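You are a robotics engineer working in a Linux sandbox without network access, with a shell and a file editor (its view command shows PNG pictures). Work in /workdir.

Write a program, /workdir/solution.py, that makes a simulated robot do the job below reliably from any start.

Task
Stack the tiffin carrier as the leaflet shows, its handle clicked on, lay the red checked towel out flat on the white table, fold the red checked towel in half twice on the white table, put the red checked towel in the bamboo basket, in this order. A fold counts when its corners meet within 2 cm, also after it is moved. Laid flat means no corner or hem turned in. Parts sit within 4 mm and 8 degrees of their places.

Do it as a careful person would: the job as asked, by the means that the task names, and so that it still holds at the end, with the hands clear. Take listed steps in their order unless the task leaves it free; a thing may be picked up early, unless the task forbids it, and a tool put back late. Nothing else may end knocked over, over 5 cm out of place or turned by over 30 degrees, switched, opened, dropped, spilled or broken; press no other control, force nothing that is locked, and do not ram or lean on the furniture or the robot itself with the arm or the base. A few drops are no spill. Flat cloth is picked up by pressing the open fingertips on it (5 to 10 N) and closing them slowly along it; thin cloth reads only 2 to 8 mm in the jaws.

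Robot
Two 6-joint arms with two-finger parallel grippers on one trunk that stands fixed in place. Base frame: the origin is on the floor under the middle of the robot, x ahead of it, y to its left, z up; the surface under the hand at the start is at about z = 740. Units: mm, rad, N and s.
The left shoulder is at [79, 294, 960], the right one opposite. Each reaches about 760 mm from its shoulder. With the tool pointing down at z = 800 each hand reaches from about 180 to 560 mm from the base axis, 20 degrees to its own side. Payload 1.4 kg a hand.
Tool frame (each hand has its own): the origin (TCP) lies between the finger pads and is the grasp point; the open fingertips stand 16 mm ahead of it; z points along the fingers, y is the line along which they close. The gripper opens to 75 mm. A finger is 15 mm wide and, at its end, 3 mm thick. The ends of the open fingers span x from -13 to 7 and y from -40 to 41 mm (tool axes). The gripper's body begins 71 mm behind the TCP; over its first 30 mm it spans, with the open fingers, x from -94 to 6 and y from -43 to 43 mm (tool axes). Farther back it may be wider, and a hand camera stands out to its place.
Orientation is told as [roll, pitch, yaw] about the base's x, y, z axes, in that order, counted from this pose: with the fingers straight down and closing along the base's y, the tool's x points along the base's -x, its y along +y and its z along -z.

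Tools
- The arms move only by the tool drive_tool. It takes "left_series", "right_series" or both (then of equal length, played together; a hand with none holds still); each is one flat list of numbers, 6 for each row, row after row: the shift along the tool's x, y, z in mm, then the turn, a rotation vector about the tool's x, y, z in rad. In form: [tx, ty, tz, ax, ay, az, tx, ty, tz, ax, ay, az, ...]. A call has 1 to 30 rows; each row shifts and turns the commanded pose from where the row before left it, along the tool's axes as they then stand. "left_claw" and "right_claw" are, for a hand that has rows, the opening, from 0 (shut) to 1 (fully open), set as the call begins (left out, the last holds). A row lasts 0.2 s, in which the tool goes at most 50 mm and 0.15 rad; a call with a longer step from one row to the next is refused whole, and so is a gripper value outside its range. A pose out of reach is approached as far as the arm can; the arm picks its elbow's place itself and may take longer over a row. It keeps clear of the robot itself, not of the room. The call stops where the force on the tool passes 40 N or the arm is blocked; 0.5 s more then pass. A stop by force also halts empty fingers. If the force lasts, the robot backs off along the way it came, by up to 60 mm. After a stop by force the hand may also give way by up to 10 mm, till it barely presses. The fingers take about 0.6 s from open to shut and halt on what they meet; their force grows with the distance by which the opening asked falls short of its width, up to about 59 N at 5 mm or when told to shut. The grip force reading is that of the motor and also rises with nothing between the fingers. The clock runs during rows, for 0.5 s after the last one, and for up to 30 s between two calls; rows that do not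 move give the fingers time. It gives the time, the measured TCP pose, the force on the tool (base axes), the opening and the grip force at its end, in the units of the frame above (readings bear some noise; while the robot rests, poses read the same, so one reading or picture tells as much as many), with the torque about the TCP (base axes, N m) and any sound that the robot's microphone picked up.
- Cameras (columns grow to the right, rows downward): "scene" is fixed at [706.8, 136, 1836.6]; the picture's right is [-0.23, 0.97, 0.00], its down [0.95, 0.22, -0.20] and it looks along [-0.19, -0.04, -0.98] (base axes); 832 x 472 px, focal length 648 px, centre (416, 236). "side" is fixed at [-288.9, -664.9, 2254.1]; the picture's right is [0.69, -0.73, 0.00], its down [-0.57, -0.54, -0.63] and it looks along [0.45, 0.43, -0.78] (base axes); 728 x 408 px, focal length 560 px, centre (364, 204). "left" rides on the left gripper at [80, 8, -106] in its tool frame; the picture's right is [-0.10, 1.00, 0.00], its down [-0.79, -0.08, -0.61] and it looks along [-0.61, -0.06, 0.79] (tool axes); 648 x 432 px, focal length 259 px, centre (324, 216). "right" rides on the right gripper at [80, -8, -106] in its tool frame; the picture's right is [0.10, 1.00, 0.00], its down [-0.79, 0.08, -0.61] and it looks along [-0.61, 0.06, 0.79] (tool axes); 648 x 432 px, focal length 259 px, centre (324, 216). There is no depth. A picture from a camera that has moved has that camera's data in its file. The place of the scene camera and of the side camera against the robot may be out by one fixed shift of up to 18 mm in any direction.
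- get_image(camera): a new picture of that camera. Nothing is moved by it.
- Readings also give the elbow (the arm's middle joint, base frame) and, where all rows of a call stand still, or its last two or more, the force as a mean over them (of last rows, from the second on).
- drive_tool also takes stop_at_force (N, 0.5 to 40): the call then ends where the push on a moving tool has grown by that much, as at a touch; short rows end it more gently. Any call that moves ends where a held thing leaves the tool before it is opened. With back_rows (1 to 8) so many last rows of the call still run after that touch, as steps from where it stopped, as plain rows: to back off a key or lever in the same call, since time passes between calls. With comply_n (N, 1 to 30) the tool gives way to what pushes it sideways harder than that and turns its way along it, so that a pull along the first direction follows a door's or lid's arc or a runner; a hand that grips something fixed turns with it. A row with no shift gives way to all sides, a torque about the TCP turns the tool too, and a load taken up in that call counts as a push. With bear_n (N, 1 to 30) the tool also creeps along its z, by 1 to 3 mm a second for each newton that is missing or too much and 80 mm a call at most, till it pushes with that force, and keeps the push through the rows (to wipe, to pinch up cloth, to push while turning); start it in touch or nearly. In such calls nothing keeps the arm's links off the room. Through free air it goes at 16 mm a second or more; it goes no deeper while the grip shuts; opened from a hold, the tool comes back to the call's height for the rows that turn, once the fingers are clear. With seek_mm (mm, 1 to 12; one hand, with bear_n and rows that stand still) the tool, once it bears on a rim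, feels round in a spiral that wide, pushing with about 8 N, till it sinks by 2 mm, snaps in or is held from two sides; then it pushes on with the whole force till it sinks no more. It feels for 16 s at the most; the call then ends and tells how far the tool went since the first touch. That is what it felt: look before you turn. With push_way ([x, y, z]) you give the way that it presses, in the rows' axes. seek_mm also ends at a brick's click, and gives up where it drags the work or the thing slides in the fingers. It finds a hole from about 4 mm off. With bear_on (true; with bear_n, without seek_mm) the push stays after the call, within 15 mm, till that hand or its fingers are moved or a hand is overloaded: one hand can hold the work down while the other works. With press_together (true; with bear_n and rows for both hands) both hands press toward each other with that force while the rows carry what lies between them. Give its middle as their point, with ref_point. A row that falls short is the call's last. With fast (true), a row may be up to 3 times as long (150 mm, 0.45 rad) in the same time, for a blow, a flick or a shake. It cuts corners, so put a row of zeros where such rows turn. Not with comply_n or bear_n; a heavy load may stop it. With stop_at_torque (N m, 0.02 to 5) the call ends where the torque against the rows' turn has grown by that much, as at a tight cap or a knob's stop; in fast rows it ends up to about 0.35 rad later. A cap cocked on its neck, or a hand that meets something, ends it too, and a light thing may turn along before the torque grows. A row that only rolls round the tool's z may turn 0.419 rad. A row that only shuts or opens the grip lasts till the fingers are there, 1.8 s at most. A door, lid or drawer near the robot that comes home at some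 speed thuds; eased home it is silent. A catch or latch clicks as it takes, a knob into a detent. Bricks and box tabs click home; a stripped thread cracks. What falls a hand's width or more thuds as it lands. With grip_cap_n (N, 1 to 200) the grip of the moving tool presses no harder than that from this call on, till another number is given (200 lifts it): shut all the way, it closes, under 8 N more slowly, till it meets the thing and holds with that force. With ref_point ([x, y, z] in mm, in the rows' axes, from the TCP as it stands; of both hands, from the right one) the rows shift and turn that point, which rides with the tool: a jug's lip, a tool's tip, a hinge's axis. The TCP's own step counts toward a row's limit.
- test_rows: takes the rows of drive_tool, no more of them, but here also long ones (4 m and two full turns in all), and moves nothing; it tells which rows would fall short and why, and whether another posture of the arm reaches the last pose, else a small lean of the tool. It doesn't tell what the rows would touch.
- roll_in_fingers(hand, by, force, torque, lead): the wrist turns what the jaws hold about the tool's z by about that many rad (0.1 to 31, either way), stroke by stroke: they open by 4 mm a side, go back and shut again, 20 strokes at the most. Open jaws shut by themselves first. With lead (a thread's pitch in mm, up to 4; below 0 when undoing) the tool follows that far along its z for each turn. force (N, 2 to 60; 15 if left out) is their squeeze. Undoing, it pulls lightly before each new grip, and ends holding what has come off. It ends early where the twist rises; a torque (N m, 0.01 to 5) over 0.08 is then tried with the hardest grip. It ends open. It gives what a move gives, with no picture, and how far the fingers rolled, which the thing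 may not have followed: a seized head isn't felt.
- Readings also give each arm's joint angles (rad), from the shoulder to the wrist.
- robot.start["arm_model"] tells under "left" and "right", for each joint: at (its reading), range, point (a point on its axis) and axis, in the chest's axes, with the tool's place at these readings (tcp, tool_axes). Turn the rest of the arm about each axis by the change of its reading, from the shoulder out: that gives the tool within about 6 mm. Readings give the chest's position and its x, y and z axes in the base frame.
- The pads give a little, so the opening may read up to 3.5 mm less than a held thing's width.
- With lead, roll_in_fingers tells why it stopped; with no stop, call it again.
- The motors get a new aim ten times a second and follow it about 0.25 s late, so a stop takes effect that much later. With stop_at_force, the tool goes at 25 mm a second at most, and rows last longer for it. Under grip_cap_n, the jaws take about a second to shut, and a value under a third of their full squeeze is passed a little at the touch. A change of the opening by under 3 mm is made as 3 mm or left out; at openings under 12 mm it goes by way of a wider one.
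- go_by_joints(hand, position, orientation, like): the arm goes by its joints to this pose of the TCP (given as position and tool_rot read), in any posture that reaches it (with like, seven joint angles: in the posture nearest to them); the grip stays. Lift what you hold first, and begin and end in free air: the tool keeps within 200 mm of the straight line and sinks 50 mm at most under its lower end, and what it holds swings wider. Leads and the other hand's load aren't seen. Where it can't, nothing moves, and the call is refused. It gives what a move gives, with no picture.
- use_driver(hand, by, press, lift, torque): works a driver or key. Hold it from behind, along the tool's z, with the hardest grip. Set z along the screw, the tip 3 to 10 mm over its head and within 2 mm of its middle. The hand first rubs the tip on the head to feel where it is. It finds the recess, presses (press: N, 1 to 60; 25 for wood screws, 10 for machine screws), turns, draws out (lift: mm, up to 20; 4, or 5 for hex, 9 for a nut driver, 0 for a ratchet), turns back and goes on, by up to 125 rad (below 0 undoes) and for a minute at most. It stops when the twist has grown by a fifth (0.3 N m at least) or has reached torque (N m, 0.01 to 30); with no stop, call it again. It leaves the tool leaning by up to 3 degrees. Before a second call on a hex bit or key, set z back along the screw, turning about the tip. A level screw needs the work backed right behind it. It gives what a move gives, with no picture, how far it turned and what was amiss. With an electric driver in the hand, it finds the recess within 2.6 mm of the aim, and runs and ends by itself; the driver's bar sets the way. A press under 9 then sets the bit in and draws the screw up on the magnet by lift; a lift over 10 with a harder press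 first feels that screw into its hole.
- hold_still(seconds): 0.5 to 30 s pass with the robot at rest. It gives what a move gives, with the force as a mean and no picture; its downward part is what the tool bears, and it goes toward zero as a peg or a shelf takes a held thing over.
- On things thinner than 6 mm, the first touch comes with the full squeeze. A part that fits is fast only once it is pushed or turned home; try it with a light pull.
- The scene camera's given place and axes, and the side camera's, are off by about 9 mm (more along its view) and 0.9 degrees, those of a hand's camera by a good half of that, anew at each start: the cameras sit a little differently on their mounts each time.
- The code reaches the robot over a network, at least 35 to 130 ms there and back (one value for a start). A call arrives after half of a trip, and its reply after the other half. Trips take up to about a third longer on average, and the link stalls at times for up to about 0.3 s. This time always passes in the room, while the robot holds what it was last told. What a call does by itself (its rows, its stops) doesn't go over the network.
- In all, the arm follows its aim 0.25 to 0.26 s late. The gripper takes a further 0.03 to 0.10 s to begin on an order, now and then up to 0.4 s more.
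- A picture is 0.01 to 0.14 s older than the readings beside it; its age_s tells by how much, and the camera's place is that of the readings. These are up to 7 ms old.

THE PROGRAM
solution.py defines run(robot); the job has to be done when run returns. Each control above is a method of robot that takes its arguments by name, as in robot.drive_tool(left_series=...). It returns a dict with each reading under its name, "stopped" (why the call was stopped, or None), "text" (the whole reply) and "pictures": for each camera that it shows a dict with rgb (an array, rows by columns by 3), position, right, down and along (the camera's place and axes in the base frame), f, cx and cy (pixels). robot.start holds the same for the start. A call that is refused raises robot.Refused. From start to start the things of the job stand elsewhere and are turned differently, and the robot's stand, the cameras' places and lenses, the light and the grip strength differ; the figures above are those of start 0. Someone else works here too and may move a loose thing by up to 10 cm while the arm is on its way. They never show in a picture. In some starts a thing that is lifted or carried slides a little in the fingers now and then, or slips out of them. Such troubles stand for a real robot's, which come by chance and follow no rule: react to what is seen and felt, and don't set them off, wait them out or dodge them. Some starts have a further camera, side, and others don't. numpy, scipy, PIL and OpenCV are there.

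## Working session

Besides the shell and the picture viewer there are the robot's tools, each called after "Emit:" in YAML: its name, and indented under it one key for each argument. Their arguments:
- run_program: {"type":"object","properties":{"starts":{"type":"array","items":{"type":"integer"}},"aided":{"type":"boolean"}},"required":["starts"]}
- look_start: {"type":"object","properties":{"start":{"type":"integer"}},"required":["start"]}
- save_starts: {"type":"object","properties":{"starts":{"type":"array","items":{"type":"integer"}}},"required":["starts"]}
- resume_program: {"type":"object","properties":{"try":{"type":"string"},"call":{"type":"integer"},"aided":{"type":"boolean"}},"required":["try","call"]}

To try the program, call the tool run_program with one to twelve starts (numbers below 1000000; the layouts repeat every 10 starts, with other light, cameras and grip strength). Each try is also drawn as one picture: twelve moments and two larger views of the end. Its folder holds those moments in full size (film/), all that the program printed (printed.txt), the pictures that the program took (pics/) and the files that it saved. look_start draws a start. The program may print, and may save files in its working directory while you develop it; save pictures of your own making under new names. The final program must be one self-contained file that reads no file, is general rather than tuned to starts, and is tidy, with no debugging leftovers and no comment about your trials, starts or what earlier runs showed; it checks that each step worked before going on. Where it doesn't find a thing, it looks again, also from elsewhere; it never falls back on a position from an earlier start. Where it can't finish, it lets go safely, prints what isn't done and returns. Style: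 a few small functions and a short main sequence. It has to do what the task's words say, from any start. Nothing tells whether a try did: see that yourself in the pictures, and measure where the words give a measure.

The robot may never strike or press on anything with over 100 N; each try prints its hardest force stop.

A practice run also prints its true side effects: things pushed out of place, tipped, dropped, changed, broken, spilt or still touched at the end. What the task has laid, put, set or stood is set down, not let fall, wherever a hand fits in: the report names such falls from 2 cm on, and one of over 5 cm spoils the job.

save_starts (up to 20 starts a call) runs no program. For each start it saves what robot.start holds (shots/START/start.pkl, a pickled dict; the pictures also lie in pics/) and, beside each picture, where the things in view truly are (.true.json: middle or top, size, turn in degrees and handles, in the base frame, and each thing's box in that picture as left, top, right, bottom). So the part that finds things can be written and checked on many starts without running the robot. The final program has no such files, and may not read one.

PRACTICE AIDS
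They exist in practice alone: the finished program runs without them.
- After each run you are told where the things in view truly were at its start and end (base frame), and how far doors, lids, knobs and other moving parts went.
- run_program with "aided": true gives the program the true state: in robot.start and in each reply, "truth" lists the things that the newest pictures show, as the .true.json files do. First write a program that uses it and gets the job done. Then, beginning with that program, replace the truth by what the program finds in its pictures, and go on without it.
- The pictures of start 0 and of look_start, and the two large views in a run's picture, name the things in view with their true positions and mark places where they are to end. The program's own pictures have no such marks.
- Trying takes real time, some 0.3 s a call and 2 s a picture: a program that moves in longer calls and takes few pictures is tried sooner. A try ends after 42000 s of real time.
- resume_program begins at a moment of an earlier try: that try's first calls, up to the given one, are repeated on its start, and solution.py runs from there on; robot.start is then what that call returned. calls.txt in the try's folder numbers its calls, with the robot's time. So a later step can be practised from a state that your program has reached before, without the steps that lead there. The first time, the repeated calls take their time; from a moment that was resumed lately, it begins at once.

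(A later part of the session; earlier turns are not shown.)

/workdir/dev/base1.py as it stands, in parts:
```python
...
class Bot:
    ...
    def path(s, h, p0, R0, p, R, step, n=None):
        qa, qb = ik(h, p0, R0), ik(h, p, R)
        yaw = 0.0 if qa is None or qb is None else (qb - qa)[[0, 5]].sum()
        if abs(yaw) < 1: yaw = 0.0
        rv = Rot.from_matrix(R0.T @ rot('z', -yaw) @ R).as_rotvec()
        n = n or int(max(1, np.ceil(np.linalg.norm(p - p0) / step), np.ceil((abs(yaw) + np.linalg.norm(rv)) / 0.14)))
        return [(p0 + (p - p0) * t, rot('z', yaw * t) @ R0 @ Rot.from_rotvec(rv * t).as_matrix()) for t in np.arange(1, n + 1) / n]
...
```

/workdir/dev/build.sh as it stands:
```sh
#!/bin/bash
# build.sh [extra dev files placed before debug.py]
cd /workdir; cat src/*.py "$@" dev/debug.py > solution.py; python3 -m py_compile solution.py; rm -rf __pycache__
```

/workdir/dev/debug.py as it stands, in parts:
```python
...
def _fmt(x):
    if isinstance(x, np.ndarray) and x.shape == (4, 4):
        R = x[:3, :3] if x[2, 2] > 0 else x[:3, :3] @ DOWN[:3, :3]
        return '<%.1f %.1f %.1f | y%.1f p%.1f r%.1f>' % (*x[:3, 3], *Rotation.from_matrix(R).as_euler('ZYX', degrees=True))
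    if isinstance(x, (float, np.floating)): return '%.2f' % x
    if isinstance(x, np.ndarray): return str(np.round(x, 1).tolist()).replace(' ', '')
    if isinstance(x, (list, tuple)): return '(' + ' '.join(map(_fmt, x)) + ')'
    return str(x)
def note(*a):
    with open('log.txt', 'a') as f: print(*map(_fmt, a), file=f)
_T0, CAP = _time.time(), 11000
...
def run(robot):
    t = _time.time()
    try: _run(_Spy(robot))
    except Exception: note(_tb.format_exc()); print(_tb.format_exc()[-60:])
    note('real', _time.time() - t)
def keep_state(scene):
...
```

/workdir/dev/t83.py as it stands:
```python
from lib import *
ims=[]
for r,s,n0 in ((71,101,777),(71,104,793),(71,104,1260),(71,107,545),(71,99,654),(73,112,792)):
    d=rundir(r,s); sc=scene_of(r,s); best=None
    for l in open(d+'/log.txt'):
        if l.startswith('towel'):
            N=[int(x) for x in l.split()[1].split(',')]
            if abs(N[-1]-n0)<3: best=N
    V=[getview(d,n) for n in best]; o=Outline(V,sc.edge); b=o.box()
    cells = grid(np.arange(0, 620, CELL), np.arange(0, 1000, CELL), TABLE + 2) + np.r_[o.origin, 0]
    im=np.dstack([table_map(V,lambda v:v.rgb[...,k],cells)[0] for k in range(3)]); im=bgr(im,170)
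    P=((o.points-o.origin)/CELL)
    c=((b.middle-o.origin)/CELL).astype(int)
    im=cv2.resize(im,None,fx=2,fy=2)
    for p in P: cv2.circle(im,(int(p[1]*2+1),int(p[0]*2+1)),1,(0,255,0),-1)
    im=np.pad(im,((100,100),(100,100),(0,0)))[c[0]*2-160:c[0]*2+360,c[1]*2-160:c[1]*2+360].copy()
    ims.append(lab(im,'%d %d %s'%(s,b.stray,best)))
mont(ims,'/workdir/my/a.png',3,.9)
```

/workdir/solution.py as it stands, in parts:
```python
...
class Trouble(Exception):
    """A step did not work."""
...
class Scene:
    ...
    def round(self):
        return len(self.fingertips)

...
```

```bash
cd /workdir/dev; ls ../runs/081_start120 | head -20; ls ../runs/081_start120/v | wc -l; for s in 118 119 120 121 122 123 125 127 134 136 144 146; do echo "== $s $(grep ^real ../runs/081_start$s/log.txt)"; awk '/^   \. /{n=$2} /^STEP fold_once/{print n, "flat"} /^TROUBLE/{print n, substr($0,9,130)}' ../runs/081_start$s/log.txt; done
```

```text
v
0
== 118 
== 119 
== 120 
== 121 
== 122 
== 123 
== 125 
== 127 
== 134 
== 136 
== 144 
== 146 grep: ../runs/081_start118/log.txt: No such file or directory
awk: fatal: cannot open file `../runs/081_start118/log.txt' for reading: No such file or directory
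grep: ../runs/081_start119/log.txt: No such file or directory
awk: fatal: cannot open file `../runs/081_start119/log.txt' for reading: No such file or directory
grep: ../runs/081_start120/log.txt: No such file or directory
awk: fatal: cannot open file `../runs/081_start120/log.txt' for reading: No such file or directory
grep: ../runs/081_start121/log.txt: No such file or directory
awk: fatal: cannot open file `../runs/081_start121/log.txt' for reading: No such file or directory
grep: ../runs/081_start122/log.txt: No such file or directory
awk: fatal: cannot open file `../runs/081_start122/log.txt' for reading: No such file or directory
grep: ../runs/081_start123/log.txt: No such file or directory
awk: fatal: cannot open file `../runs/081_start123/log.txt' for reading: No such file or directory
grep: ../runs/081_start125/log.txt: No such file or directory
awk: fatal: cannot open file `../runs/081_start125/log.txt' for reading: No such file or directory
grep: ../runs/081_start127/log.txt: No such file or directory
awk: fatal: cannot open file `../runs/081_start127/log.txt' for reading: No such file or directory
grep: ../runs/081_start134/log.txt: No such file or directory
awk: fatal: cannot open file `../runs/081_start134/log.txt' for reading: No such file or directory
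grep: ../runs/081_start136/log.txt: No such file or directory
awk: fatal: cannot open file `../runs/081_start136/log.txt' for reading: No such file or directory
grep: ../runs/081_start144/log.txt: No such file or directory
awk: fatal: cannot open file `../runs/081_start144/log.txt' for reading: No such file or directory
grep: ../runs/081_start146/log.txt: No such file or directory
awk: fatal: cannot open file `../runs/081_start146/log.txt' for reading: No such file or directory
```

```bash
cd /workdir; ls runs | tail -30; for d in runs/081_*; do echo $d $(find $d -type f | wc -l); done; find runs/081_start120 | head; ls runs/073_start110 | head -20; ls runs/073_start110/v | wc -l; ls runs/080*; diff -r src my/src_1330 && echo same; wc -l solution.py; df -h . | tail -1
```

```text
073_start109
073_start110
073_start111
073_start112
073_start113
073_start114
073_start115
073_start116
073_start117
073_start124
073_start126
074_start0
075_start6
076_start65
077_start65
078_start65
079_start65
080_start65
081_start118
081_start119
081_start120
081_start121
081_start122
081_start123
081_start125
081_start127
081_start134
081_start136
081_start144
081_start146
runs/081_start118 0
runs/081_start119 0
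runs/081_start120 0
runs/081_start121 0
runs/081_start122 0
runs/081_start123 0
runs/081_start125 0
runs/081_start127 0
runs/081_start134 0
runs/081_start136 0
runs/081_start144 0
runs/081_start146 0
runs/081_start120
runs/081_start120/v
calls.txt
film.png
log.txt
printed.txt
solution.py
state1095.pkl
state1199.pkl
state1301.pkl
state275.pkl
state780.pkl
state888.pkl
v
336
calls.txt
film.png
log.txt
printed.txt
solution.py
state610.pkl
v
Only in src: 10_geometry.py
Only in src: 20_model.py
Only in src: 30_view.py
Only in src: 40_arm.py
Only in src: 50_parts.py
Only in src: 60_tiffin.py
Only in src: 70_cloth.py
Only in src: 80_towel.py
Only in src: 90_main.py
2242 solution.py
/dev/vda        252G   12G   71G  14% /
```

```bash
cd /workdir; grep -n "is_square" src/80_towel.py solution.py; grep -n "CAP =" dev/debug.py solution.py; ls -la my/src_1330 dev/t83.py dev/t84.py dev/dry.py; grep -c test_rows dev/dry.py; nproc; free -m; find / -xdev -newer dev/t83.py -type f 2>/dev/null | grep -v -e ^/proc -e ^/sys | head -20
```

```text
src/80_towel.py:143:def is_square(box, least, unequal, stray):
src/80_towel.py:151:    return is_square(box, 240, 70, 70) and min(left.quality, right.quality) > (0.2 if norm(left.place - right.place) > 315 else TRUE_CORNER)
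src/80_towel.py:158:    if not is_square(box, 15.4 * STRIPE, 15, 22):
solution.py:1823:def is_square(box, least, unequal, stray):
solution.py:1831:    return is_square(box, 240, 70, 70) and min(left.quality, right.quality) > (0.2 if norm(left.place - right.place) > 315 else TRUE_CORNER)
solution.py:1838:    if not is_square(box, 15.4 * STRIPE, 15, 22):
dev/debug.py:16:_T0, CAP = _time.time(), 11000
solution.py:2195:_T0, CAP = _time.time(), 11000
-rw-r--r-- 1 agent agent 4675 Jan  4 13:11 dev/dry.py

my/src_1330:
total 8
drwxr-xr-x  2 agent agent 4096 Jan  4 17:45 .
drwxr-xr-x 12 agent agent 4096 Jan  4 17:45 ..
1
2
               total        used        free      shared  buff/cache   available
Mem:            3984         381        3401          13         472        3603
Swap:              0           0           0
ls: cannot access 'dev/t84.py': No such file or directory
```

```bash
cd /workdir; du -sh runs my shots pics dev 2>/dev/null; find . -type f | wc -l; for r in $(ls runs | cut -c1-3 | sort -u); do echo -n "$r:$(du -smc runs/${r}_* | tail -1 | cut -f1) "; done
```

```text
9.5G	runs
12M	my
108M	shots
4.0K	pics
564K	dev
27332
002:17 003:111 004:12 005:4 006:14 007:34 008:70 009:107 010:321 011:324 012:6 013:5 014:5 015:9 016:3 017:6 018:6 019:4 020:1 021:9 022:6 023:5 024:26 025:8 026:4 027:7 028:6 029:5 030:7 031:11 032:5 033:3 034:5 035:8 036:7 037:466 038:12 039:552 040:13 041:624 042:845 043:23 044:9 045:20 046:11 047:11 048:25 049:11 050:11 051:10 052:10 053:10 054:11 055:12 056:25 057:13 058:12 059:7 060:9 061:19 062:9 063:9 064:721 065:12 066:1397 067:3 068:10 069:17 070:13 071:1817 072:24 073:1685 074:2 075:2 076:8 077:6 078:20 079:14 080:13 081:1 
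```

```bash
cd /workdir; for d in runs/{009,010,037,039,041,042,064,066}_*; do [ $d != runs/042_start65 ] && rm -rf $d/v; done; du -sh runs; cp src/* my/src_1330/; cd dev; python3 - <<'E'
s=open('debug.py').read()
s=s.replace("_time.time(), 11000","_time.time(), 5400")
s=s.replace("""def note(*a):
""","""_SUM = []
def note(*a):
    if a[0] in ('FOLD', 'TROUBLE', 'ends'):
        r = _rig.robot; C = np.array(r.truth.get('red checked towel', {}).get('own_corners', np.zeros((4, 3)))); D = np.sort(cdist(C, C)[np.triu_indices(4, 1)])
        _SUM.append('F%d %s s%d %s D%d' % (a[3], _fmt(a[2].round().astype(int)), a[4], a[5] and '%d%s' % (a[5][0], _fmt(a[5][1].round().astype(int))), D[1] if a[3] == 4 else D[-1]) if a[0] == 'FOLD' else 'e%d' % a[1] if a[0] == 'ends' else '@%d %s|' % (r.n, str(a[1])[4:26] if 'corners' not in str(a[1]) else ''))
""")
s=s.replace("""print(_tb.format_exc()[-60:])
    note('real', _time.time() - t)""","""print(_tb.format_exc()[-24:-1])
    note('real', _time.time() - t); print(' '.join(_SUM)[-600:])""")
open('debug.py','w').write(s)
E
./build.sh
cd /tmp; python3 - <<'E'
import sys; sys.path.insert(0,'/workdir'); sys.dont_write_bytecode=True
import solution as S, numpy as np
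class R: truth={}; n=3
class G: robot=R
S._rig=G
S.note('FOLD',np.zeros(2),np.array([167.,333]),4,5.2,[80.1,np.array([1.,2])]); S.note('FOLD',np.zeros(2),np.array([67.,333]),8,5.2,np.False_); S.note('ends',3.3); S.note('TROUBLE',S.Trouble('the towel has slipped out'),[]); print(S._SUM)
E
```

```text
4.8G	runs
['F4 [167,333] s5 80[1,2] D0', 'F8 [67,333] s5 False D0', 'e3', '@3 towel has slipped out|']
```

Emit:
run_program:
  starts: [120,121,123,125,144,146,130,131,133,135,154,156]
  aided: true

```text
start 120: the program ran to its end; ended at 1838 s after 1315 calls; force stops 0; side effects: serbet is still touched; picture: runs/082_start120/film.png
truly, at the start (base frame, mm): tiffin frame middle [387.0, 261.0, 831.0], turned 100.0 degrees; rice tier middle [437.0, -59.0, 766.0], turned -166.0 degrees; rendang tier middle [420.0, 98.0, 766.0], turned 180.0 degrees; green bean tier middle [529.0, 249.0, 766.0], turned -93.0 degrees; tiffin lid middle [610.0, -94.0, 753.0], turned -92.0 degrees; tiffin handle middle [571.0, 60.0, 749.0], turned -96.0 degrees; red checked towel middle [499.0, -306.0, 760.0], its own corners [[603.0, -285.0, 746.0], [523.0, -346.0, 741.0], [386.0, -354.0, 741.0], [516.0, -252.0, 784.0]], 20% lying open; white table top [737.0, 240.0, 740.0], turned -90.0 degrees; towel basket top [535.0, 496.0, 744.0], turned -93.0 degrees; bamboo basket middle [535.0, 496.0, 757.0], turned -93.0 degrees
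truly, at the end (base frame, mm): tiffin frame middle [387.0, 262.0, 831.0], turned 98.0 degrees; rice tier middle [386.0, 262.0, 770.0], turned 98.0 degrees; rendang tier middle [386.0, 260.0, 816.0], turned -82.0 degrees; green bean tier middle [387.0, 262.0, 862.0], turned -82.0 degrees; tiffin lid middle [387.0, 260.0, 895.0], turned -24.0 degrees; tiffin handle middle [387.0, 262.0, 923.0], turned 98.0 degrees; red checked towel middle [591.0, -79.0, 745.0], its own corners [[520.0, -114.0, 743.0], [647.0, -224.0, 750.0], [653.0, 85.0, 742.0], [424.0, 33.0, 742.0]], 54% lying open; white table top [737.0, 240.0, 740.0], turned -90.0 degrees; towel basket top [535.0, 496.0, 744.0], turned -93.0 degrees; leaflet middle [805.0, 174.0, 873.0], turned -96.0 degrees; banana leaf bundle middle [1055.0, -210.0, 752.0], turned -89.0 degrees; banana leaf bundle middle [1055.0, -210.0, 904.0], turned -91.0 degrees

TimeoutError: time cap
F4 [169,340] s5 78[1,2] D13 e14 F8 [183,167] s13 76[3,-1] D60 @783 | F4 [168,332] s5 79[-1,-1] D5 e0 F8 [181,166] s11 75[2,0] D29 @1182 | @1232 towel is out of the ri|

start 121: the program ran to its end; ended at 1988 s after 1518 calls; force stops 0; side effects: serbet is still touched; picture: runs/082_start121/film.png
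truly, at the start (base frame, mm): tiffin frame middle [420.0, 300.0, 831.0], turned -90.0 degrees; rice tier middle [429.0, -43.0, 766.0], turned -1.0 degrees; rendang tier middle [434.0, 124.0, 766.0], turned 140.0 degrees; green bean tier middle [560.0, 300.0, 766.0], turned -90.0 degrees; tiffin lid middle [602.0, -73.0, 753.0], turned -126.0 degrees; tiffin handle middle [563.0, 105.0, 749.0], turned -87.0 degrees; red checked towel middle [536.0, -263.0, 761.0], its own corners [[626.0, -209.0, 749.0], [569.0, -285.0, 741.0], [440.0, -346.0, 741.0], [552.0, -217.0, 772.0]], 20% lying open; white table top [737.0, 290.0, 740.0], turned -90.0 degrees; towel basket top [497.0, 543.0, 744.0], turned -96.0 degrees; bamboo basket middle [497.0, 543.0, 757.0], turned -96.0 degrees
truly, at the end (base frame, mm): tiffin frame middle [419.0, 301.0, 831.0], turned -89.0 degrees; rice tier middle [419.0, 302.0, 770.0], turned -90.0 degrees; rendang tier middle [418.0, 301.0, 816.0], turned -89.0 degrees; green bean tier middle [418.0, 302.0, 862.0], turned -89.0 degrees; tiffin lid middle [419.0, 303.0, 895.0], turned -113.0 degrees; tiffin handle middle [419.0, 301.0, 923.0], turned -89.0 degrees; red checked towel middle [511.0, -51.0, 742.0], its own corners [[655.0, -225.0, 741.0], [364.0, -222.0, 741.0], [345.0, 114.0, 741.0], [680.0, 110.0, 745.0]], 95% lying open; white table top [737.0, 290.0, 740.0], turned -90.0 degrees; towel basket top [497.0, 543.0, 744.0], turned -96.0 degrees; bamboo basket middle [497.0, 543.0, 757.0], turned -96.0 degrees

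TimeoutError: time cap
F4 [168,334] s6 80[1,0] D10 e-10 F8 [179,164] s21 79[4,2] D11 @682 | F4 [164,336] s7 79[0,-2] D3 e-6 F8 [173,168] s25 78[3,0] D12 @1205 |

start 123: the program ran to its end; ended at 1980 s after 1493 calls; force stops 0; side effects: serbet is still touched; picture: runs/082_start123/film.png
truly, at the start (base frame, mm): tiffin frame middle [406.0, 300.0, 831.0], turned -87.0 degrees; rice tier middle [465.0, -51.0, 766.0], turned -87.0 degrees; rendang tier middle [434.0, 122.0, 766.0], turned 172.0 degrees; green bean tier middle [560.0, 300.0, 766.0], turned -90.0 degrees; tiffin lid middle [612.0, -50.0, 753.0], turned -156.0 degrees; tiffin handle middle [560.0, 119.0, 749.0], turned -102.0 degrees; red checked towel middle [473.0, -262.0, 759.0], its own corners [[576.0, -227.0, 747.0], [503.0, -283.0, 741.0], [353.0, -303.0, 741.0], [509.0, -189.0, 752.0]], 23% lying open; white table top [737.0, 290.0, 740.0], turned -90.0 degrees; towel basket top [479.0, 548.0, 744.0], turned -77.0 degrees; bamboo basket middle [479.0, 548.0, 757.0], turned -77.0 degrees
truly, at the end (base frame, mm): tiffin frame middle [404.0, 299.0, 831.0], turned -91.0 degrees; rice tier middle [405.0, 299.0, 770.0], turned 90.0 degrees; rendang tier middle [404.0, 300.0, 816.0], turned -92.0 degrees; green bean tier middle [404.0, 299.0, 862.0], turned 89.0 degrees; tiffin lid middle [404.0, 300.0, 895.0], turned -154.0 degrees; tiffin handle middle [404.0, 299.0, 923.0], turned 89.0 degrees; red checked towel middle [456.0, -50.0, 746.0], its own corners [[400.0, -206.0, 741.0], [392.0, -185.0, 744.0], [385.0, 77.0, 744.0], [394.0, 85.0, 746.0]], 39% lying open; white table top [737.0, 290.0, 740.0], turned -90.0 degrees; towel basket top [479.0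, 548.0, 744.0], turned -77.0 degrees; bamboo basket middle [479.0, 548.0, 757.0], turned -77.0 degrees; leaflet middle [794.0, 265.0, 873.0], turned -85.0 degrees

TimeoutError: time cap
@182 ped in row 4 (left han| F4 [160,342] s9 66[2,2] D6 @686 | F4 [169,338] s14 -7[-1,-1] D47 @1112 | F4 [170,336] s8 72[1,-1] D9 e-30 @1476 towel is not held by i|

start 125: the program ran to its end; ended at 1969 s after 1516 calls; force stops 0; side effects: serbet is still touched; picture: runs/082_start125/film.png
truly, at the start (base frame, mm): tiffin frame middle [416.0, 352.0, 831.0], turned -90.0 degrees; rice tier middle [466.0, 29.0, 766.0], turned 1.0 degrees; rendang tier middle [439.0, 195.0, 766.0], turned 175.0 degrees; green bean tier middle [569.0, 353.0, 766.0], turned -97.0 degrees; tiffin lid middle [642.0, 22.0, 753.0], turned 119.0 degrees; tiffin handle middle [580.0, 185.0, 749.0], turned -99.0 degrees; red checked towel middle [466.0, -245.0, 760.0], its own corners [[522.0, -164.0, 751.0], [500.0, -269.0, 741.0], [382.0, -347.0, 741.0], [472.0, -179.0, 741.0]], 20% lying open; white table top [737.0, 340.0, 740.0], turned -90.0 degrees; towel basket top [479.0, 593.0, 744.0], turned -92.0 degrees; bamboo basket middle [479.0, 593.0, 757.0], turned -92.0 degrees
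truly, at the end (base frame, mm): tiffin frame middle [414.0, 351.0, 831.0], turned -90.0 degrees; rice tier middle [414.0, 350.0, 770.0], turned 90.0 degrees; rendang tier middle [414.0, 351.0, 816.0], turned -90.0 degrees; green bean tier middle [414.0, 350.0, 862.0], turned -90.0 degrees; tiffin lid middle [416.0, 352.0, 895.0], turned 118.0 degrees; tiffin handle middle [414.0, 351.0, 923.0], turned 90.0 degrees; red checked towel middle [470.0, -65.0, 1038.0], its own corners [[462.0, 142.0, 1082.0], [434.0, -109.0, 961.0], [465.0, -178.0, 1088.0], [456.0, -71.0, 875.0]], 19% lying open; white table top [737.0, 340.0, 740.0], turned -90.0 degrees; towel basket top [479.0, 593.0, 744.0], turned -92.0 degrees

TimeoutError: time cap
@268 towel is not where it | F4 [170,335] s4 79[-1,1] D4 e1 F8 [165,164] s4 22[1,1] D20 @659 | F4 [171,335] s6 79[-1,1] D5 e10 F8 [190,164] s8 79[4,0] D49 @1410 |

start 144: the program ran to its end; ended at 1769 s after 1266 calls; force stops 0; side effects: serbet is still touched; picture: runs/082_start144/film.png
truly, at the start (base frame, mm): tiffin frame middle [370.0, 300.0, 831.0], turned -90.0 degrees; rice tier middle [385.0, -10.0, 766.0], turned -180.0 degrees; rendang tier middle [396.0, 132.0, 766.0], turned 3.0 degrees; green bean tier middle [536.0, 322.0, 766.0], turned 177.0 degrees; tiffin lid middle [546.0, -28.0, 753.0], turned 178.0 degrees; tiffin handle middle [515.0, 167.0, 749.0], turned -86.0 degrees; red checked towel middle [442.0, -256.0, 762.0], its own corners [[532.0, -211.0, 754.0], [478.0, -286.0, 741.0], [331.0, -327.0, 741.0], [457.0, -193.0, 746.0]], 20% lying open; white table top [687.0, 290.0, 740.0], turned -90.0 degrees; towel basket top [441.0, 542.0, 744.0], turned -107.0 degrees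; bamboo basket middle [441.0, 542.0, 757.0], turned -107.0 degrees
truly, at the end (base frame, mm): tiffin frame middle [367.0, 300.0, 831.0], turned -90.0 degrees; rice tier middle [367.0, 301.0, 770.0], turned 90.0 degrees; rendang tier middle [366.0, 300.0, 816.0], turned 90.0 degrees; green bean tier middle [367.0, 301.0, 862.0], turned -89.0 degrees; tiffin lid middle [367.0, 301.0, 895.0], turned 145.0 degrees; tiffin handle middle [367.0, 300.0, 923.0], turned -89.0 degrees; red checked towel middle [516.0, -33.0, 757.0], its own corners [[526.0, 137.0, 767.0], [545.0, -24.0, 776.0], [558.0, -202.0, 795.0], [346.0, -37.0, 745.0]], 40% lying open; white table top [687.0, 290.0, 740.0], turned -90.0 degrees; towel basket top [441.0, 542.0, 744.0], turned -107.0 degrees; leaflet middle [808.0, 268.0, 873.0], turned -90.0 degrees

TimeoutError: time cap
@163 ped in row 1 (left han| @471 ped in row 7 (left han| F4 [168,333] s5 78[-1,-1] D5 e-3 F8 [172,165] s17 77[1,0] D13 F12 [170,166] s7 79[-3,-1] D11 @900 |

start 146: the program ran to its end; ended at 1824 s after 1339 calls; force stops 0; side effects: none; picture: runs/082_start146/film.png
truly, at the start (base frame, mm): tiffin frame middle [326.0, 352.0, 831.0], turned -95.0 degrees; rice tier middle [339.0, 7.0, 766.0], turned -149.0 degrees; rendang tier middle [348.0, 190.0, 766.0], turned -176.0 degrees; green bean tier middle [486.0, 340.0, 766.0], turned 1.0 degrees; tiffin lid middle [500.0, 25.0, 753.0], turned -90.0 degrees; tiffin handle middle [475.0, 195.0, 749.0], turned -85.0 degrees; red checked towel middle [387.0, -244.0, 758.0], its own corners [[505.0, -234.0, 748.0], [433.0, -285.0, 741.0], [258.0, -280.0, 741.0], [367.0, -119.0, 741.0]], 27% lying open; white table top [637.0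, 340.0, 740.0], turned -90.0 degrees; towel basket top [391.0, 596.0, 744.0], turned -109.0 degrees; bamboo basket middle [391.0, 596.0, 757.0], turned -109.0 degrees
truly, at the end (base frame, mm): tiffin frame middle [326.0, 352.0, 831.0], turned -96.0 degrees; rice tier middle [325.0, 353.0, 770.0], turned -96.0 degrees; rendang tier middle [326.0, 352.0, 816.0], turned -96.0 degrees; green bean tier middle [327.0, 352.0, 862.0], turned 84.0 degrees; tiffin lid middle [328.0, 352.0, 895.0], turned -95.0 degrees; tiffin handle middle [326.0, 352.0, 923.0], turned 84.0 degrees; red checked towel middle [452.0, -44.0, 744.0], its own corners [[280.0, -199.0, 741.0], [548.0, -197.0, 743.0], [523.0, 85.0, 756.0], [349.0, 125.0, 741.0]], 74% lying open; white table top [637.0, 340.0, 740.0], turned -90.0 degrees; towel basket top [391.0, 596.0, 744.0], turned -109.0 degrees; bamboo basket middle [391.0, 596.0, 757.0], turned -109.0 degrees

TimeoutError: time cap
F4 [169,335] s6 79[-1,-1] D12 e8 F8 [177,165] s8 80[0,0] D17 @677 fingers do not catch t| @763 nd has not got to its | F4 [165,333] s8 80[-1,-1] D5 @1109 fingers do not catch b| @1214 ped in row 4 (left han| @1254 ped in row 3 (left han|

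start 130: the program ran to its end; ended at 1916 s after 1325 calls; force stops 0; side effects: serbet is still touched; picture: runs/082_start130/film.png
truly, at the start (base frame, mm): tiffin frame middle [387.0, 261.0, 831.0], turned 100.0 degrees; rice tier middle [437.0, -59.0, 766.0], turned -166.0 degrees; rendang tier middle [420.0, 98.0, 766.0], turned 180.0 degrees; green bean tier middle [529.0, 249.0, 766.0], turned -93.0 degrees; tiffin lid middle [610.0, -94.0, 753.0], turned -92.0 degrees; tiffin handle middle [571.0, 60.0, 749.0], turned -96.0 degrees; red checked towel middle [499.0, -306.0, 760.0], its own corners [[603.0, -285.0, 746.0], [523.0, -346.0, 741.0], [386.0, -354.0, 741.0], [516.0, -252.0, 784.0]], 20% lying open; white table top [737.0, 240.0, 740.0], turned -90.0 degrees; towel basket top [535.0, 496.0, 744.0], turned -93.0 degrees; bamboo basket middle [535.0, 496.0, 757.0], turned -93.0 degrees
truly, at the end (base frame, mm): tiffin frame middle [387.0, 261.0, 831.0], turned 100.0 degrees; rice tier middle [385.0, 261.0, 770.0], turned 100.0 degrees; rendang tier middle [387.0, 260.0, 816.0], turned 101.0 degrees; green bean tier middle [387.0, 261.0, 862.0], turned 101.0 degrees; tiffin lid middle [388.0, 260.0, 895.0], turned -23.0 degrees; tiffin handle middle [387.0, 261.0, 923.0], turned 101.0 degrees; red checked towel middle [478.0, -244.0, 752.0], its own corners [[444.0, -379.0, 751.0], [524.0, -209.0, 748.0], [491.0, -38.0, 741.0], [412.0, -145.0, 751.0]], 37% lying open; white table top [737.0, 240.0, 740.0], turned -90.0 degrees; towel basket top [535.0, 496.0, 744.0], turned -93.0 degrees; leaflet middle [805.0, 174.0, 873.0], turned -96.0 degrees

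TimeoutError: time cap
@108 green bean tier is not| F4 [165,340] s10 61[-3,-4] D20 @722 | F4 [167,336] s5 79[1,-1] D12 e-4 F8 [169,173] s11 75[3,3] D24 F12 [167,168] s16 77[-1,5] D23 @1272 |

start 131: the program ran to its end; ended at 1735 s after 1465 calls; force stops 0; side effects: tiffin beef on the floor; picture: runs/082_start131/film.png
truly, at the start (base frame, mm): tiffin frame middle [420.0, 300.0, 831.0], turned -90.0 degrees; rice tier middle [429.0, -43.0, 766.0], turned -1.0 degrees; rendang tier middle [434.0, 124.0, 766.0], turned 140.0 degrees; green bean tier middle [560.0, 300.0, 766.0], turned -90.0 degrees; tiffin lid middle [602.0, -73.0, 753.0], turned -126.0 degrees; tiffin handle middle [563.0, 105.0, 749.0], turned -87.0 degrees; red checked towel middle [536.0, -263.0, 761.0], its own corners [[626.0, -210.0, 749.0], [569.0, -285.0, 741.0], [440.0, -346.0, 741.0], [552.0, -217.0, 772.0]], 20% lying open; white table top [737.0, 290.0, 740.0], turned -90.0 degrees; towel basket top [497.0, 543.0, 744.0], turned -96.0 degrees; bamboo basket middle [497.0, 543.0, 757.0], turned -96.0 degrees
truly, at the end (base frame, mm): tiffin frame middle [421.0, 306.0, 831.0], turned -81.0 degrees; rice tier middle [402.0, 312.0, 775.0], turned -83.0 degrees; rendang tier middle [277.0, 477.0, 26.0], turned 111.0 degrees; green bean tier middle [560.0, 300.0, 766.0], turned -90.0 degrees; tiffin lid middle [602.0, -73.0, 753.0], turned -126.0 degrees; tiffin handle middle [563.0, 105.0, 749.0], turned -87.0 degrees; red checked towel middle [536.0, -263.0, 761.0], its own corners [[626.0, -210.0, 749.0], [569.0, -285.0, 741.0], [440.0, -346.0, 741.0], [552.0, -217.0, 772.0]], 20% lying open; white table top [737.0, 290.0, 740.0], turned -90.0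 degrees; towel basket top [497.0, 543.0, 744.0], turned -96.0 degrees; bamboo basket middle [497.0, 543.0, 757.0], turned -96.0 degrees
Stopped: stopped in row 5 (left hand): the held thing left the tool; the commanded pose is now the measured one. Not done: stacking the tiffin carrier, laying the towel flat, the first fold, the second fold, putting the towel in the basket
@78 ped in row 5 (left han| @283 rendang tier does not | @597 rendang tier does not | @772 rendang tier does not | @1014 rendang tier does not | @1219 rendang tier does not | @1420 rendang tier does not | @1462 ped in row 5 (left han|

start 133: the program ran to its end; ended at 1797 s after 1293 calls; force stops 0; side effects: serbet is still touched; picture: runs/082_start133/film.png
truly, at the start (base frame, mm): tiffin frame middle [406.0, 300.0, 831.0], turned -87.0 degrees; rice tier middle [465.0, -51.0, 766.0], turned -87.0 degrees; rendang tier middle [434.0, 122.0, 766.0], turned 172.0 degrees; green bean tier middle [560.0, 300.0, 766.0], turned -90.0 degrees; tiffin lid middle [612.0, -50.0, 753.0], turned -156.0 degrees; tiffin handle middle [560.0, 119.0, 749.0], turned -102.0 degrees; red checked towel middle [473.0, -262.0, 759.0], its own corners [[576.0, -227.0, 747.0], [503.0, -283.0, 741.0], [353.0, -304.0, 741.0], [509.0, -190.0, 752.0]], 23% lying open; white table top [737.0, 290.0, 740.0], turned -90.0 degrees; towel basket top [479.0, 548.0, 744.0], turned -77.0 degrees; bamboo basket middle [479.0, 548.0, 757.0], turned -77.0 degrees
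truly, at the end (base frame, mm): tiffin frame middle [405.0, 300.0, 831.0], turned -87.0 degrees; rice tier middle [406.0, 301.0, 770.0], turned 93.0 degrees; rendang tier middle [405.0, 301.0, 816.0], turned -87.0 degrees; green bean tier middle [404.0, 301.0, 862.0], turned 93.0 degrees; tiffin lid middle [406.0, 301.0, 895.0], turned -146.0 degrees; tiffin handle middle [405.0, 300.0, 923.0], turned -87.0 degrees; red checked towel middle [264.0, -31.0, 1043.0], its own corners [[247.0, -179.0, 1004.0], [232.0, 127.0, 1081.0], [276.0, 123.0, 1095.0], [284.0, -120.0, 917.0]], 20% lying open; white table top [737.0, 290.0, 740.0], turned -90.0 degrees; towel basket top [479.0, 548.0, 744.0], turned -77.0 degrees

TimeoutError: time cap
@393 towel has slipped out| F4 [175,352] s12 71[-2,-2] D43 @822 | F4 [172,345] s7 75[0,0] D17 @1152 |

start 135: the program ran to its end; ended at 915 s after 662 calls; force stops 0; side effects: none; picture: runs/082_start135/film.png
truly, at the start (base frame, mm): tiffin frame middle [416.0, 352.0, 831.0], turned -90.0 degrees; rice tier middle [466.0, 29.0, 766.0], turned 1.0 degrees; rendang tier middle [439.0, 195.0, 766.0], turned 175.0 degrees; green bean tier middle [569.0, 353.0, 766.0], turned -97.0 degrees; tiffin lid middle [642.0, 22.0, 753.0], turned 119.0 degrees; tiffin handle middle [580.0, 185.0, 749.0], turned -99.0 degrees; red checked towel middle [466.0, -245.0, 760.0], its own corners [[522.0, -164.0, 751.0], [500.0, -269.0, 741.0], [382.0, -347.0, 741.0], [472.0, -179.0, 741.0]], 20% lying open; white table top [737.0, 340.0, 740.0], turned -90.0 degrees; towel basket top [479.0, 593.0, 744.0], turned -92.0 degrees; bamboo basket middle [479.0, 593.0, 757.0], turned -92.0 degrees
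truly, at the end (base frame, mm): tiffin frame middle [415.0, 351.0, 831.0], turned -91.0 degrees; rice tier middle [416.0, 352.0, 770.0], turned -91.0 degrees; rendang tier middle [416.0, 350.0, 816.0], turned -91.0 degrees; green bean tier middle [416.0, 350.0, 862.0], turned -92.0 degrees; tiffin lid middle [418.0, 351.0, 895.0], turned 108.0 degrees; tiffin handle middle [415.0, 351.0, 923.0], turned 88.0 degrees; red checked towel middle [470.0, 587.0, 748.0], its own corners [[389.0, 506.0, 753.0], [397.0, 505.0, 745.0], [386.0, 509.0, 746.0], [386.0, 510.0, 748.0]], 27% lying open; white table top [737.0, 340.0, 740.0], turned -90.0 degrees; towel basket top [479.0, 593.0, 744.0], turned -92.0 degrees; bamboo basket middle [479.0, 593.0, 757.0], turned -92.0 degrees
F4 [167,335] s7 79[0,1] D10 e-6 F8 [167,164] s17 80[2,1] D14 F12 [170,164] s13 80[3,2] D12

start 154: the program ran to its end; ended at 1223 s after 861 calls; force stops 0; side effects: none; picture: runs/082_start154/film.png
truly, at the start (base frame, mm): tiffin frame middle [370.0, 300.0, 831.0], turned -90.0 degrees; rice tier middle [385.0, -10.0, 766.0], turned 180.0 degrees; rendang tier middle [397.0, 132.0, 766.0], turned 3.0 degrees; green bean tier middle [536.0, 322.0, 766.0], turned 177.0 degrees; tiffin lid middle [546.0, -29.0, 753.0], turned 178.0 degrees; tiffin handle middle [515.0, 167.0, 749.0], turned -86.0 degrees; red checked towel middle [442.0, -256.0, 762.0], its own corners [[532.0, -211.0, 754.0], [478.0, -286.0, 741.0], [331.0, -328.0, 741.0], [457.0, -193.0, 746.0]], 20% lying open; white table top [687.0, 290.0, 740.0], turned -90.0 degrees; towel basket top [441.0, 542.0, 744.0], turned -107.0 degrees; bamboo basket middle [441.0, 542.0, 757.0], turned -107.0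 degrees
truly, at the end (base frame, mm): tiffin frame middle [369.0, 300.0, 831.0], turned -90.0 degrees; rice tier middle [369.0, 301.0, 770.0], turned -91.0 degrees; rendang tier middle [368.0, 301.0, 816.0], turned 90.0 degrees; green bean tier middle [368.0, 300.0, 862.0], turned -90.0 degrees; tiffin lid middle [368.0, 301.0, 895.0], turned 145.0 degrees; tiffin handle middle [369.0, 300.0, 923.0], turned -90.0 degrees; red checked towel middle [431.0, 534.0, 748.0], its own corners [[329.0, 483.0, 748.0], [327.0, 485.0, 750.0], [329.0, 482.0, 751.0], [333.0, 479.0, 745.0]], 26% lying open; white table top [687.0, 290.0, 740.0], turned -90.0 degrees; towel basket top [441.0, 542.0, 744.0], turned -107.0 degrees; bamboo basket middle [441.0, 542.0, 757.0], turned -107.0 degrees
F4 [167,335] s5 79[0,-1] D5 e0 F8 [171,167] s3 80[3,0] D13 F12 [170,165] s5 77[-1,2] D9

start 156: the program ran to its end; ended at 1751 s after 1193 calls; force stops 0; side effects: serbet is still touched; picture: runs/082_start156/film.png
truly, at the start (base frame, mm): tiffin frame middle [326.0, 352.0, 831.0], turned -95.0 degrees; rice tier middle [339.0, 7.0, 766.0], turned -149.0 degrees; rendang tier middle [348.0, 190.0, 766.0], turned -176.0 degrees; green bean tier middle [486.0, 340.0, 766.0], turned 1.0 degrees; tiffin lid middle [500.0, 25.0, 753.0], turned -90.0 degrees; tiffin handle middle [475.0, 195.0, 749.0], turned -85.0 degrees; red checked towel middle [387.0, -244.0, 758.0], its own corners [[505.0, -234.0, 748.0], [433.0, -285.0, 741.0], [258.0, -280.0, 741.0], [367.0, -119.0, 741.0]], 27% lying open; white table top [637.0, 340.0, 740.0], turned -90.0 degrees; towel basket top [391.0, 596.0, 744.0], turned -109.0 degrees; bamboo basket middle [391.0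, 596.0, 757.0], turned -109.0 degrees
truly, at the end (base frame, mm): tiffin frame middle [326.0, 352.0, 831.0], turned -96.0 degrees; rice tier middle [325.0, 352.0, 770.0], turned -96.0 degrees; rendang tier middle [327.0, 352.0, 816.0], turned -96.0 degrees; green bean tier middle [327.0, 352.0, 862.0], turned 84.0 degrees; tiffin lid middle [329.0, 353.0, 895.0], turned -102.0 degrees; tiffin handle middle [326.0, 352.0, 923.0], turned 84.0 degrees; red checked towel middle [380.0, -36.0, 973.0], its own corners [[397.0, 115.0, 810.0], [355.0, 117.0, 1074.0], [356.0, -195.0, 1069.0], [398.0, -175.0, 842.0]], 10% lying open; white table top [637.0, 340.0, 740.0], turned -90.0 degrees; towel basket top [391.0, 596.0, 744.0], turned -109.0 degrees

TimeoutError: time cap
@558 nd has not got to its | F4 [169,332] s4 80[-1,0] D8 e-1 F8 [165,166] s4 81[0,1] D21 F12 [166,165] s22 -17[-12,-15] D136 @986 |
```

```bash
sync; cd /workdir/dev; for s in 120 121 123 125 144 146 130 131 133 135 154 156; do echo "== $s"; awk '/^   \. /{n=$2} /^STEP fold_once/{print n, "flat"} /^TROUBLE/{print n, substr($0,9,200)}' ../runs/082_start$s/log.txt | sed 's/the commanded pose is now the measured one//'; done
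```

```text
== 120
677 flat
782 the corners of the second fold do not meet (fold_again)
1072 flat
1181 the corners of the second fold do not meet (fold_again)
1231 the towel is out of the right hand's reach (lay_flat unfold pinch)
== 121
576 flat
681 the corners of the second fold do not meet (fold_again)
1103 flat
1204 the corners of the second fold do not meet (fold_again)
1504 flat
== 123
182 stopped in row 4 (left hand): the held thing left the tool;  (stack_carrier put_on stand_up take move run drive play)
632 flat
685 the corners of the first fold do not meet (fold_once)
1060 flat
1111 the corners of the first fold do not meet (fold_once)
1383 flat
1474 the towel is not held by its middle (fold_again)
== 125
267 the towel is not where it was (lay_flat unfold pinch look_closer)
552 flat
658 the corners of the second fold do not meet (fold_again)
1303 flat
1409 the corners of the second fold do not meet (fold_again)
== 144
163 stopped in row 1 (left hand): the held thing left the tool;  (stack_carrier put_on take move settle run drive play)
471 stopped in row 7 (left hand): the arm was blocked (arm near the other arm);  (lay_flat take_hem pinch gather straddle travel run drive play)
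747 flat
899 the towel's corners have come apart (put_in_basket)
== 146
493 flat
677 the fingers do not catch the folded towel (put_in_basket catch_crease)
763 a hand has not got to its place (lay_flat take_hem pinch gather straddle travel run drive play)
1025 flat
1108 the fingers do not catch both layers of the towel (fold_again raise_ridge)
1214 stopped in row 4 (left hand): the held thing left the tool;  (lay_flat unfold pinch gather play)
1254 stopped in row 3 (left hand): the held thing left the tool;  (lay_flat unfold spread carry drive play)
== 130
107 the green bean tier is not where it was (stack_carrier put_on take)
679 flat
721 the corners of the first fold do not meet (fold_once)
1117 flat
1271 the towel's corners have come apart (put_in_basket)
== 131
78 stopped in row 5 (left hand): the held thing left the tool;  (stack_carrier put_on travel run drive play)
283 the rendang tier does not go onto the rods (stack_carrier put_on thread)
597 the rendang tier does not sit in its place (stack_carrier)
772 the rendang tier does not sit in its place (stack_carrier)
1014 the rendang tier does not sit in its place (stack_carrier)
1219 the rendang tier does not sit in its place (stack_carrier)
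1420 the rendang tier does not sit in its place (stack_carrier)
1462 stopped in row 5 (left hand): the held thing left the tool;  (stack_carrier put_on take move run drive play)
== 133
393 the towel has slipped out (lay_flat unfold spread part carry)
767 flat
821 the corners of the first fold do not meet (fold_once)
1104 flat
1151 the corners of the first fold do not meet (fold_once)
== 135
514 flat
== 154
708 flat
== 156
558 a hand has not got to its place (lay_flat spread carry drive play)
838 flat
985 the towel's corners have come apart (put_in_basket)
```

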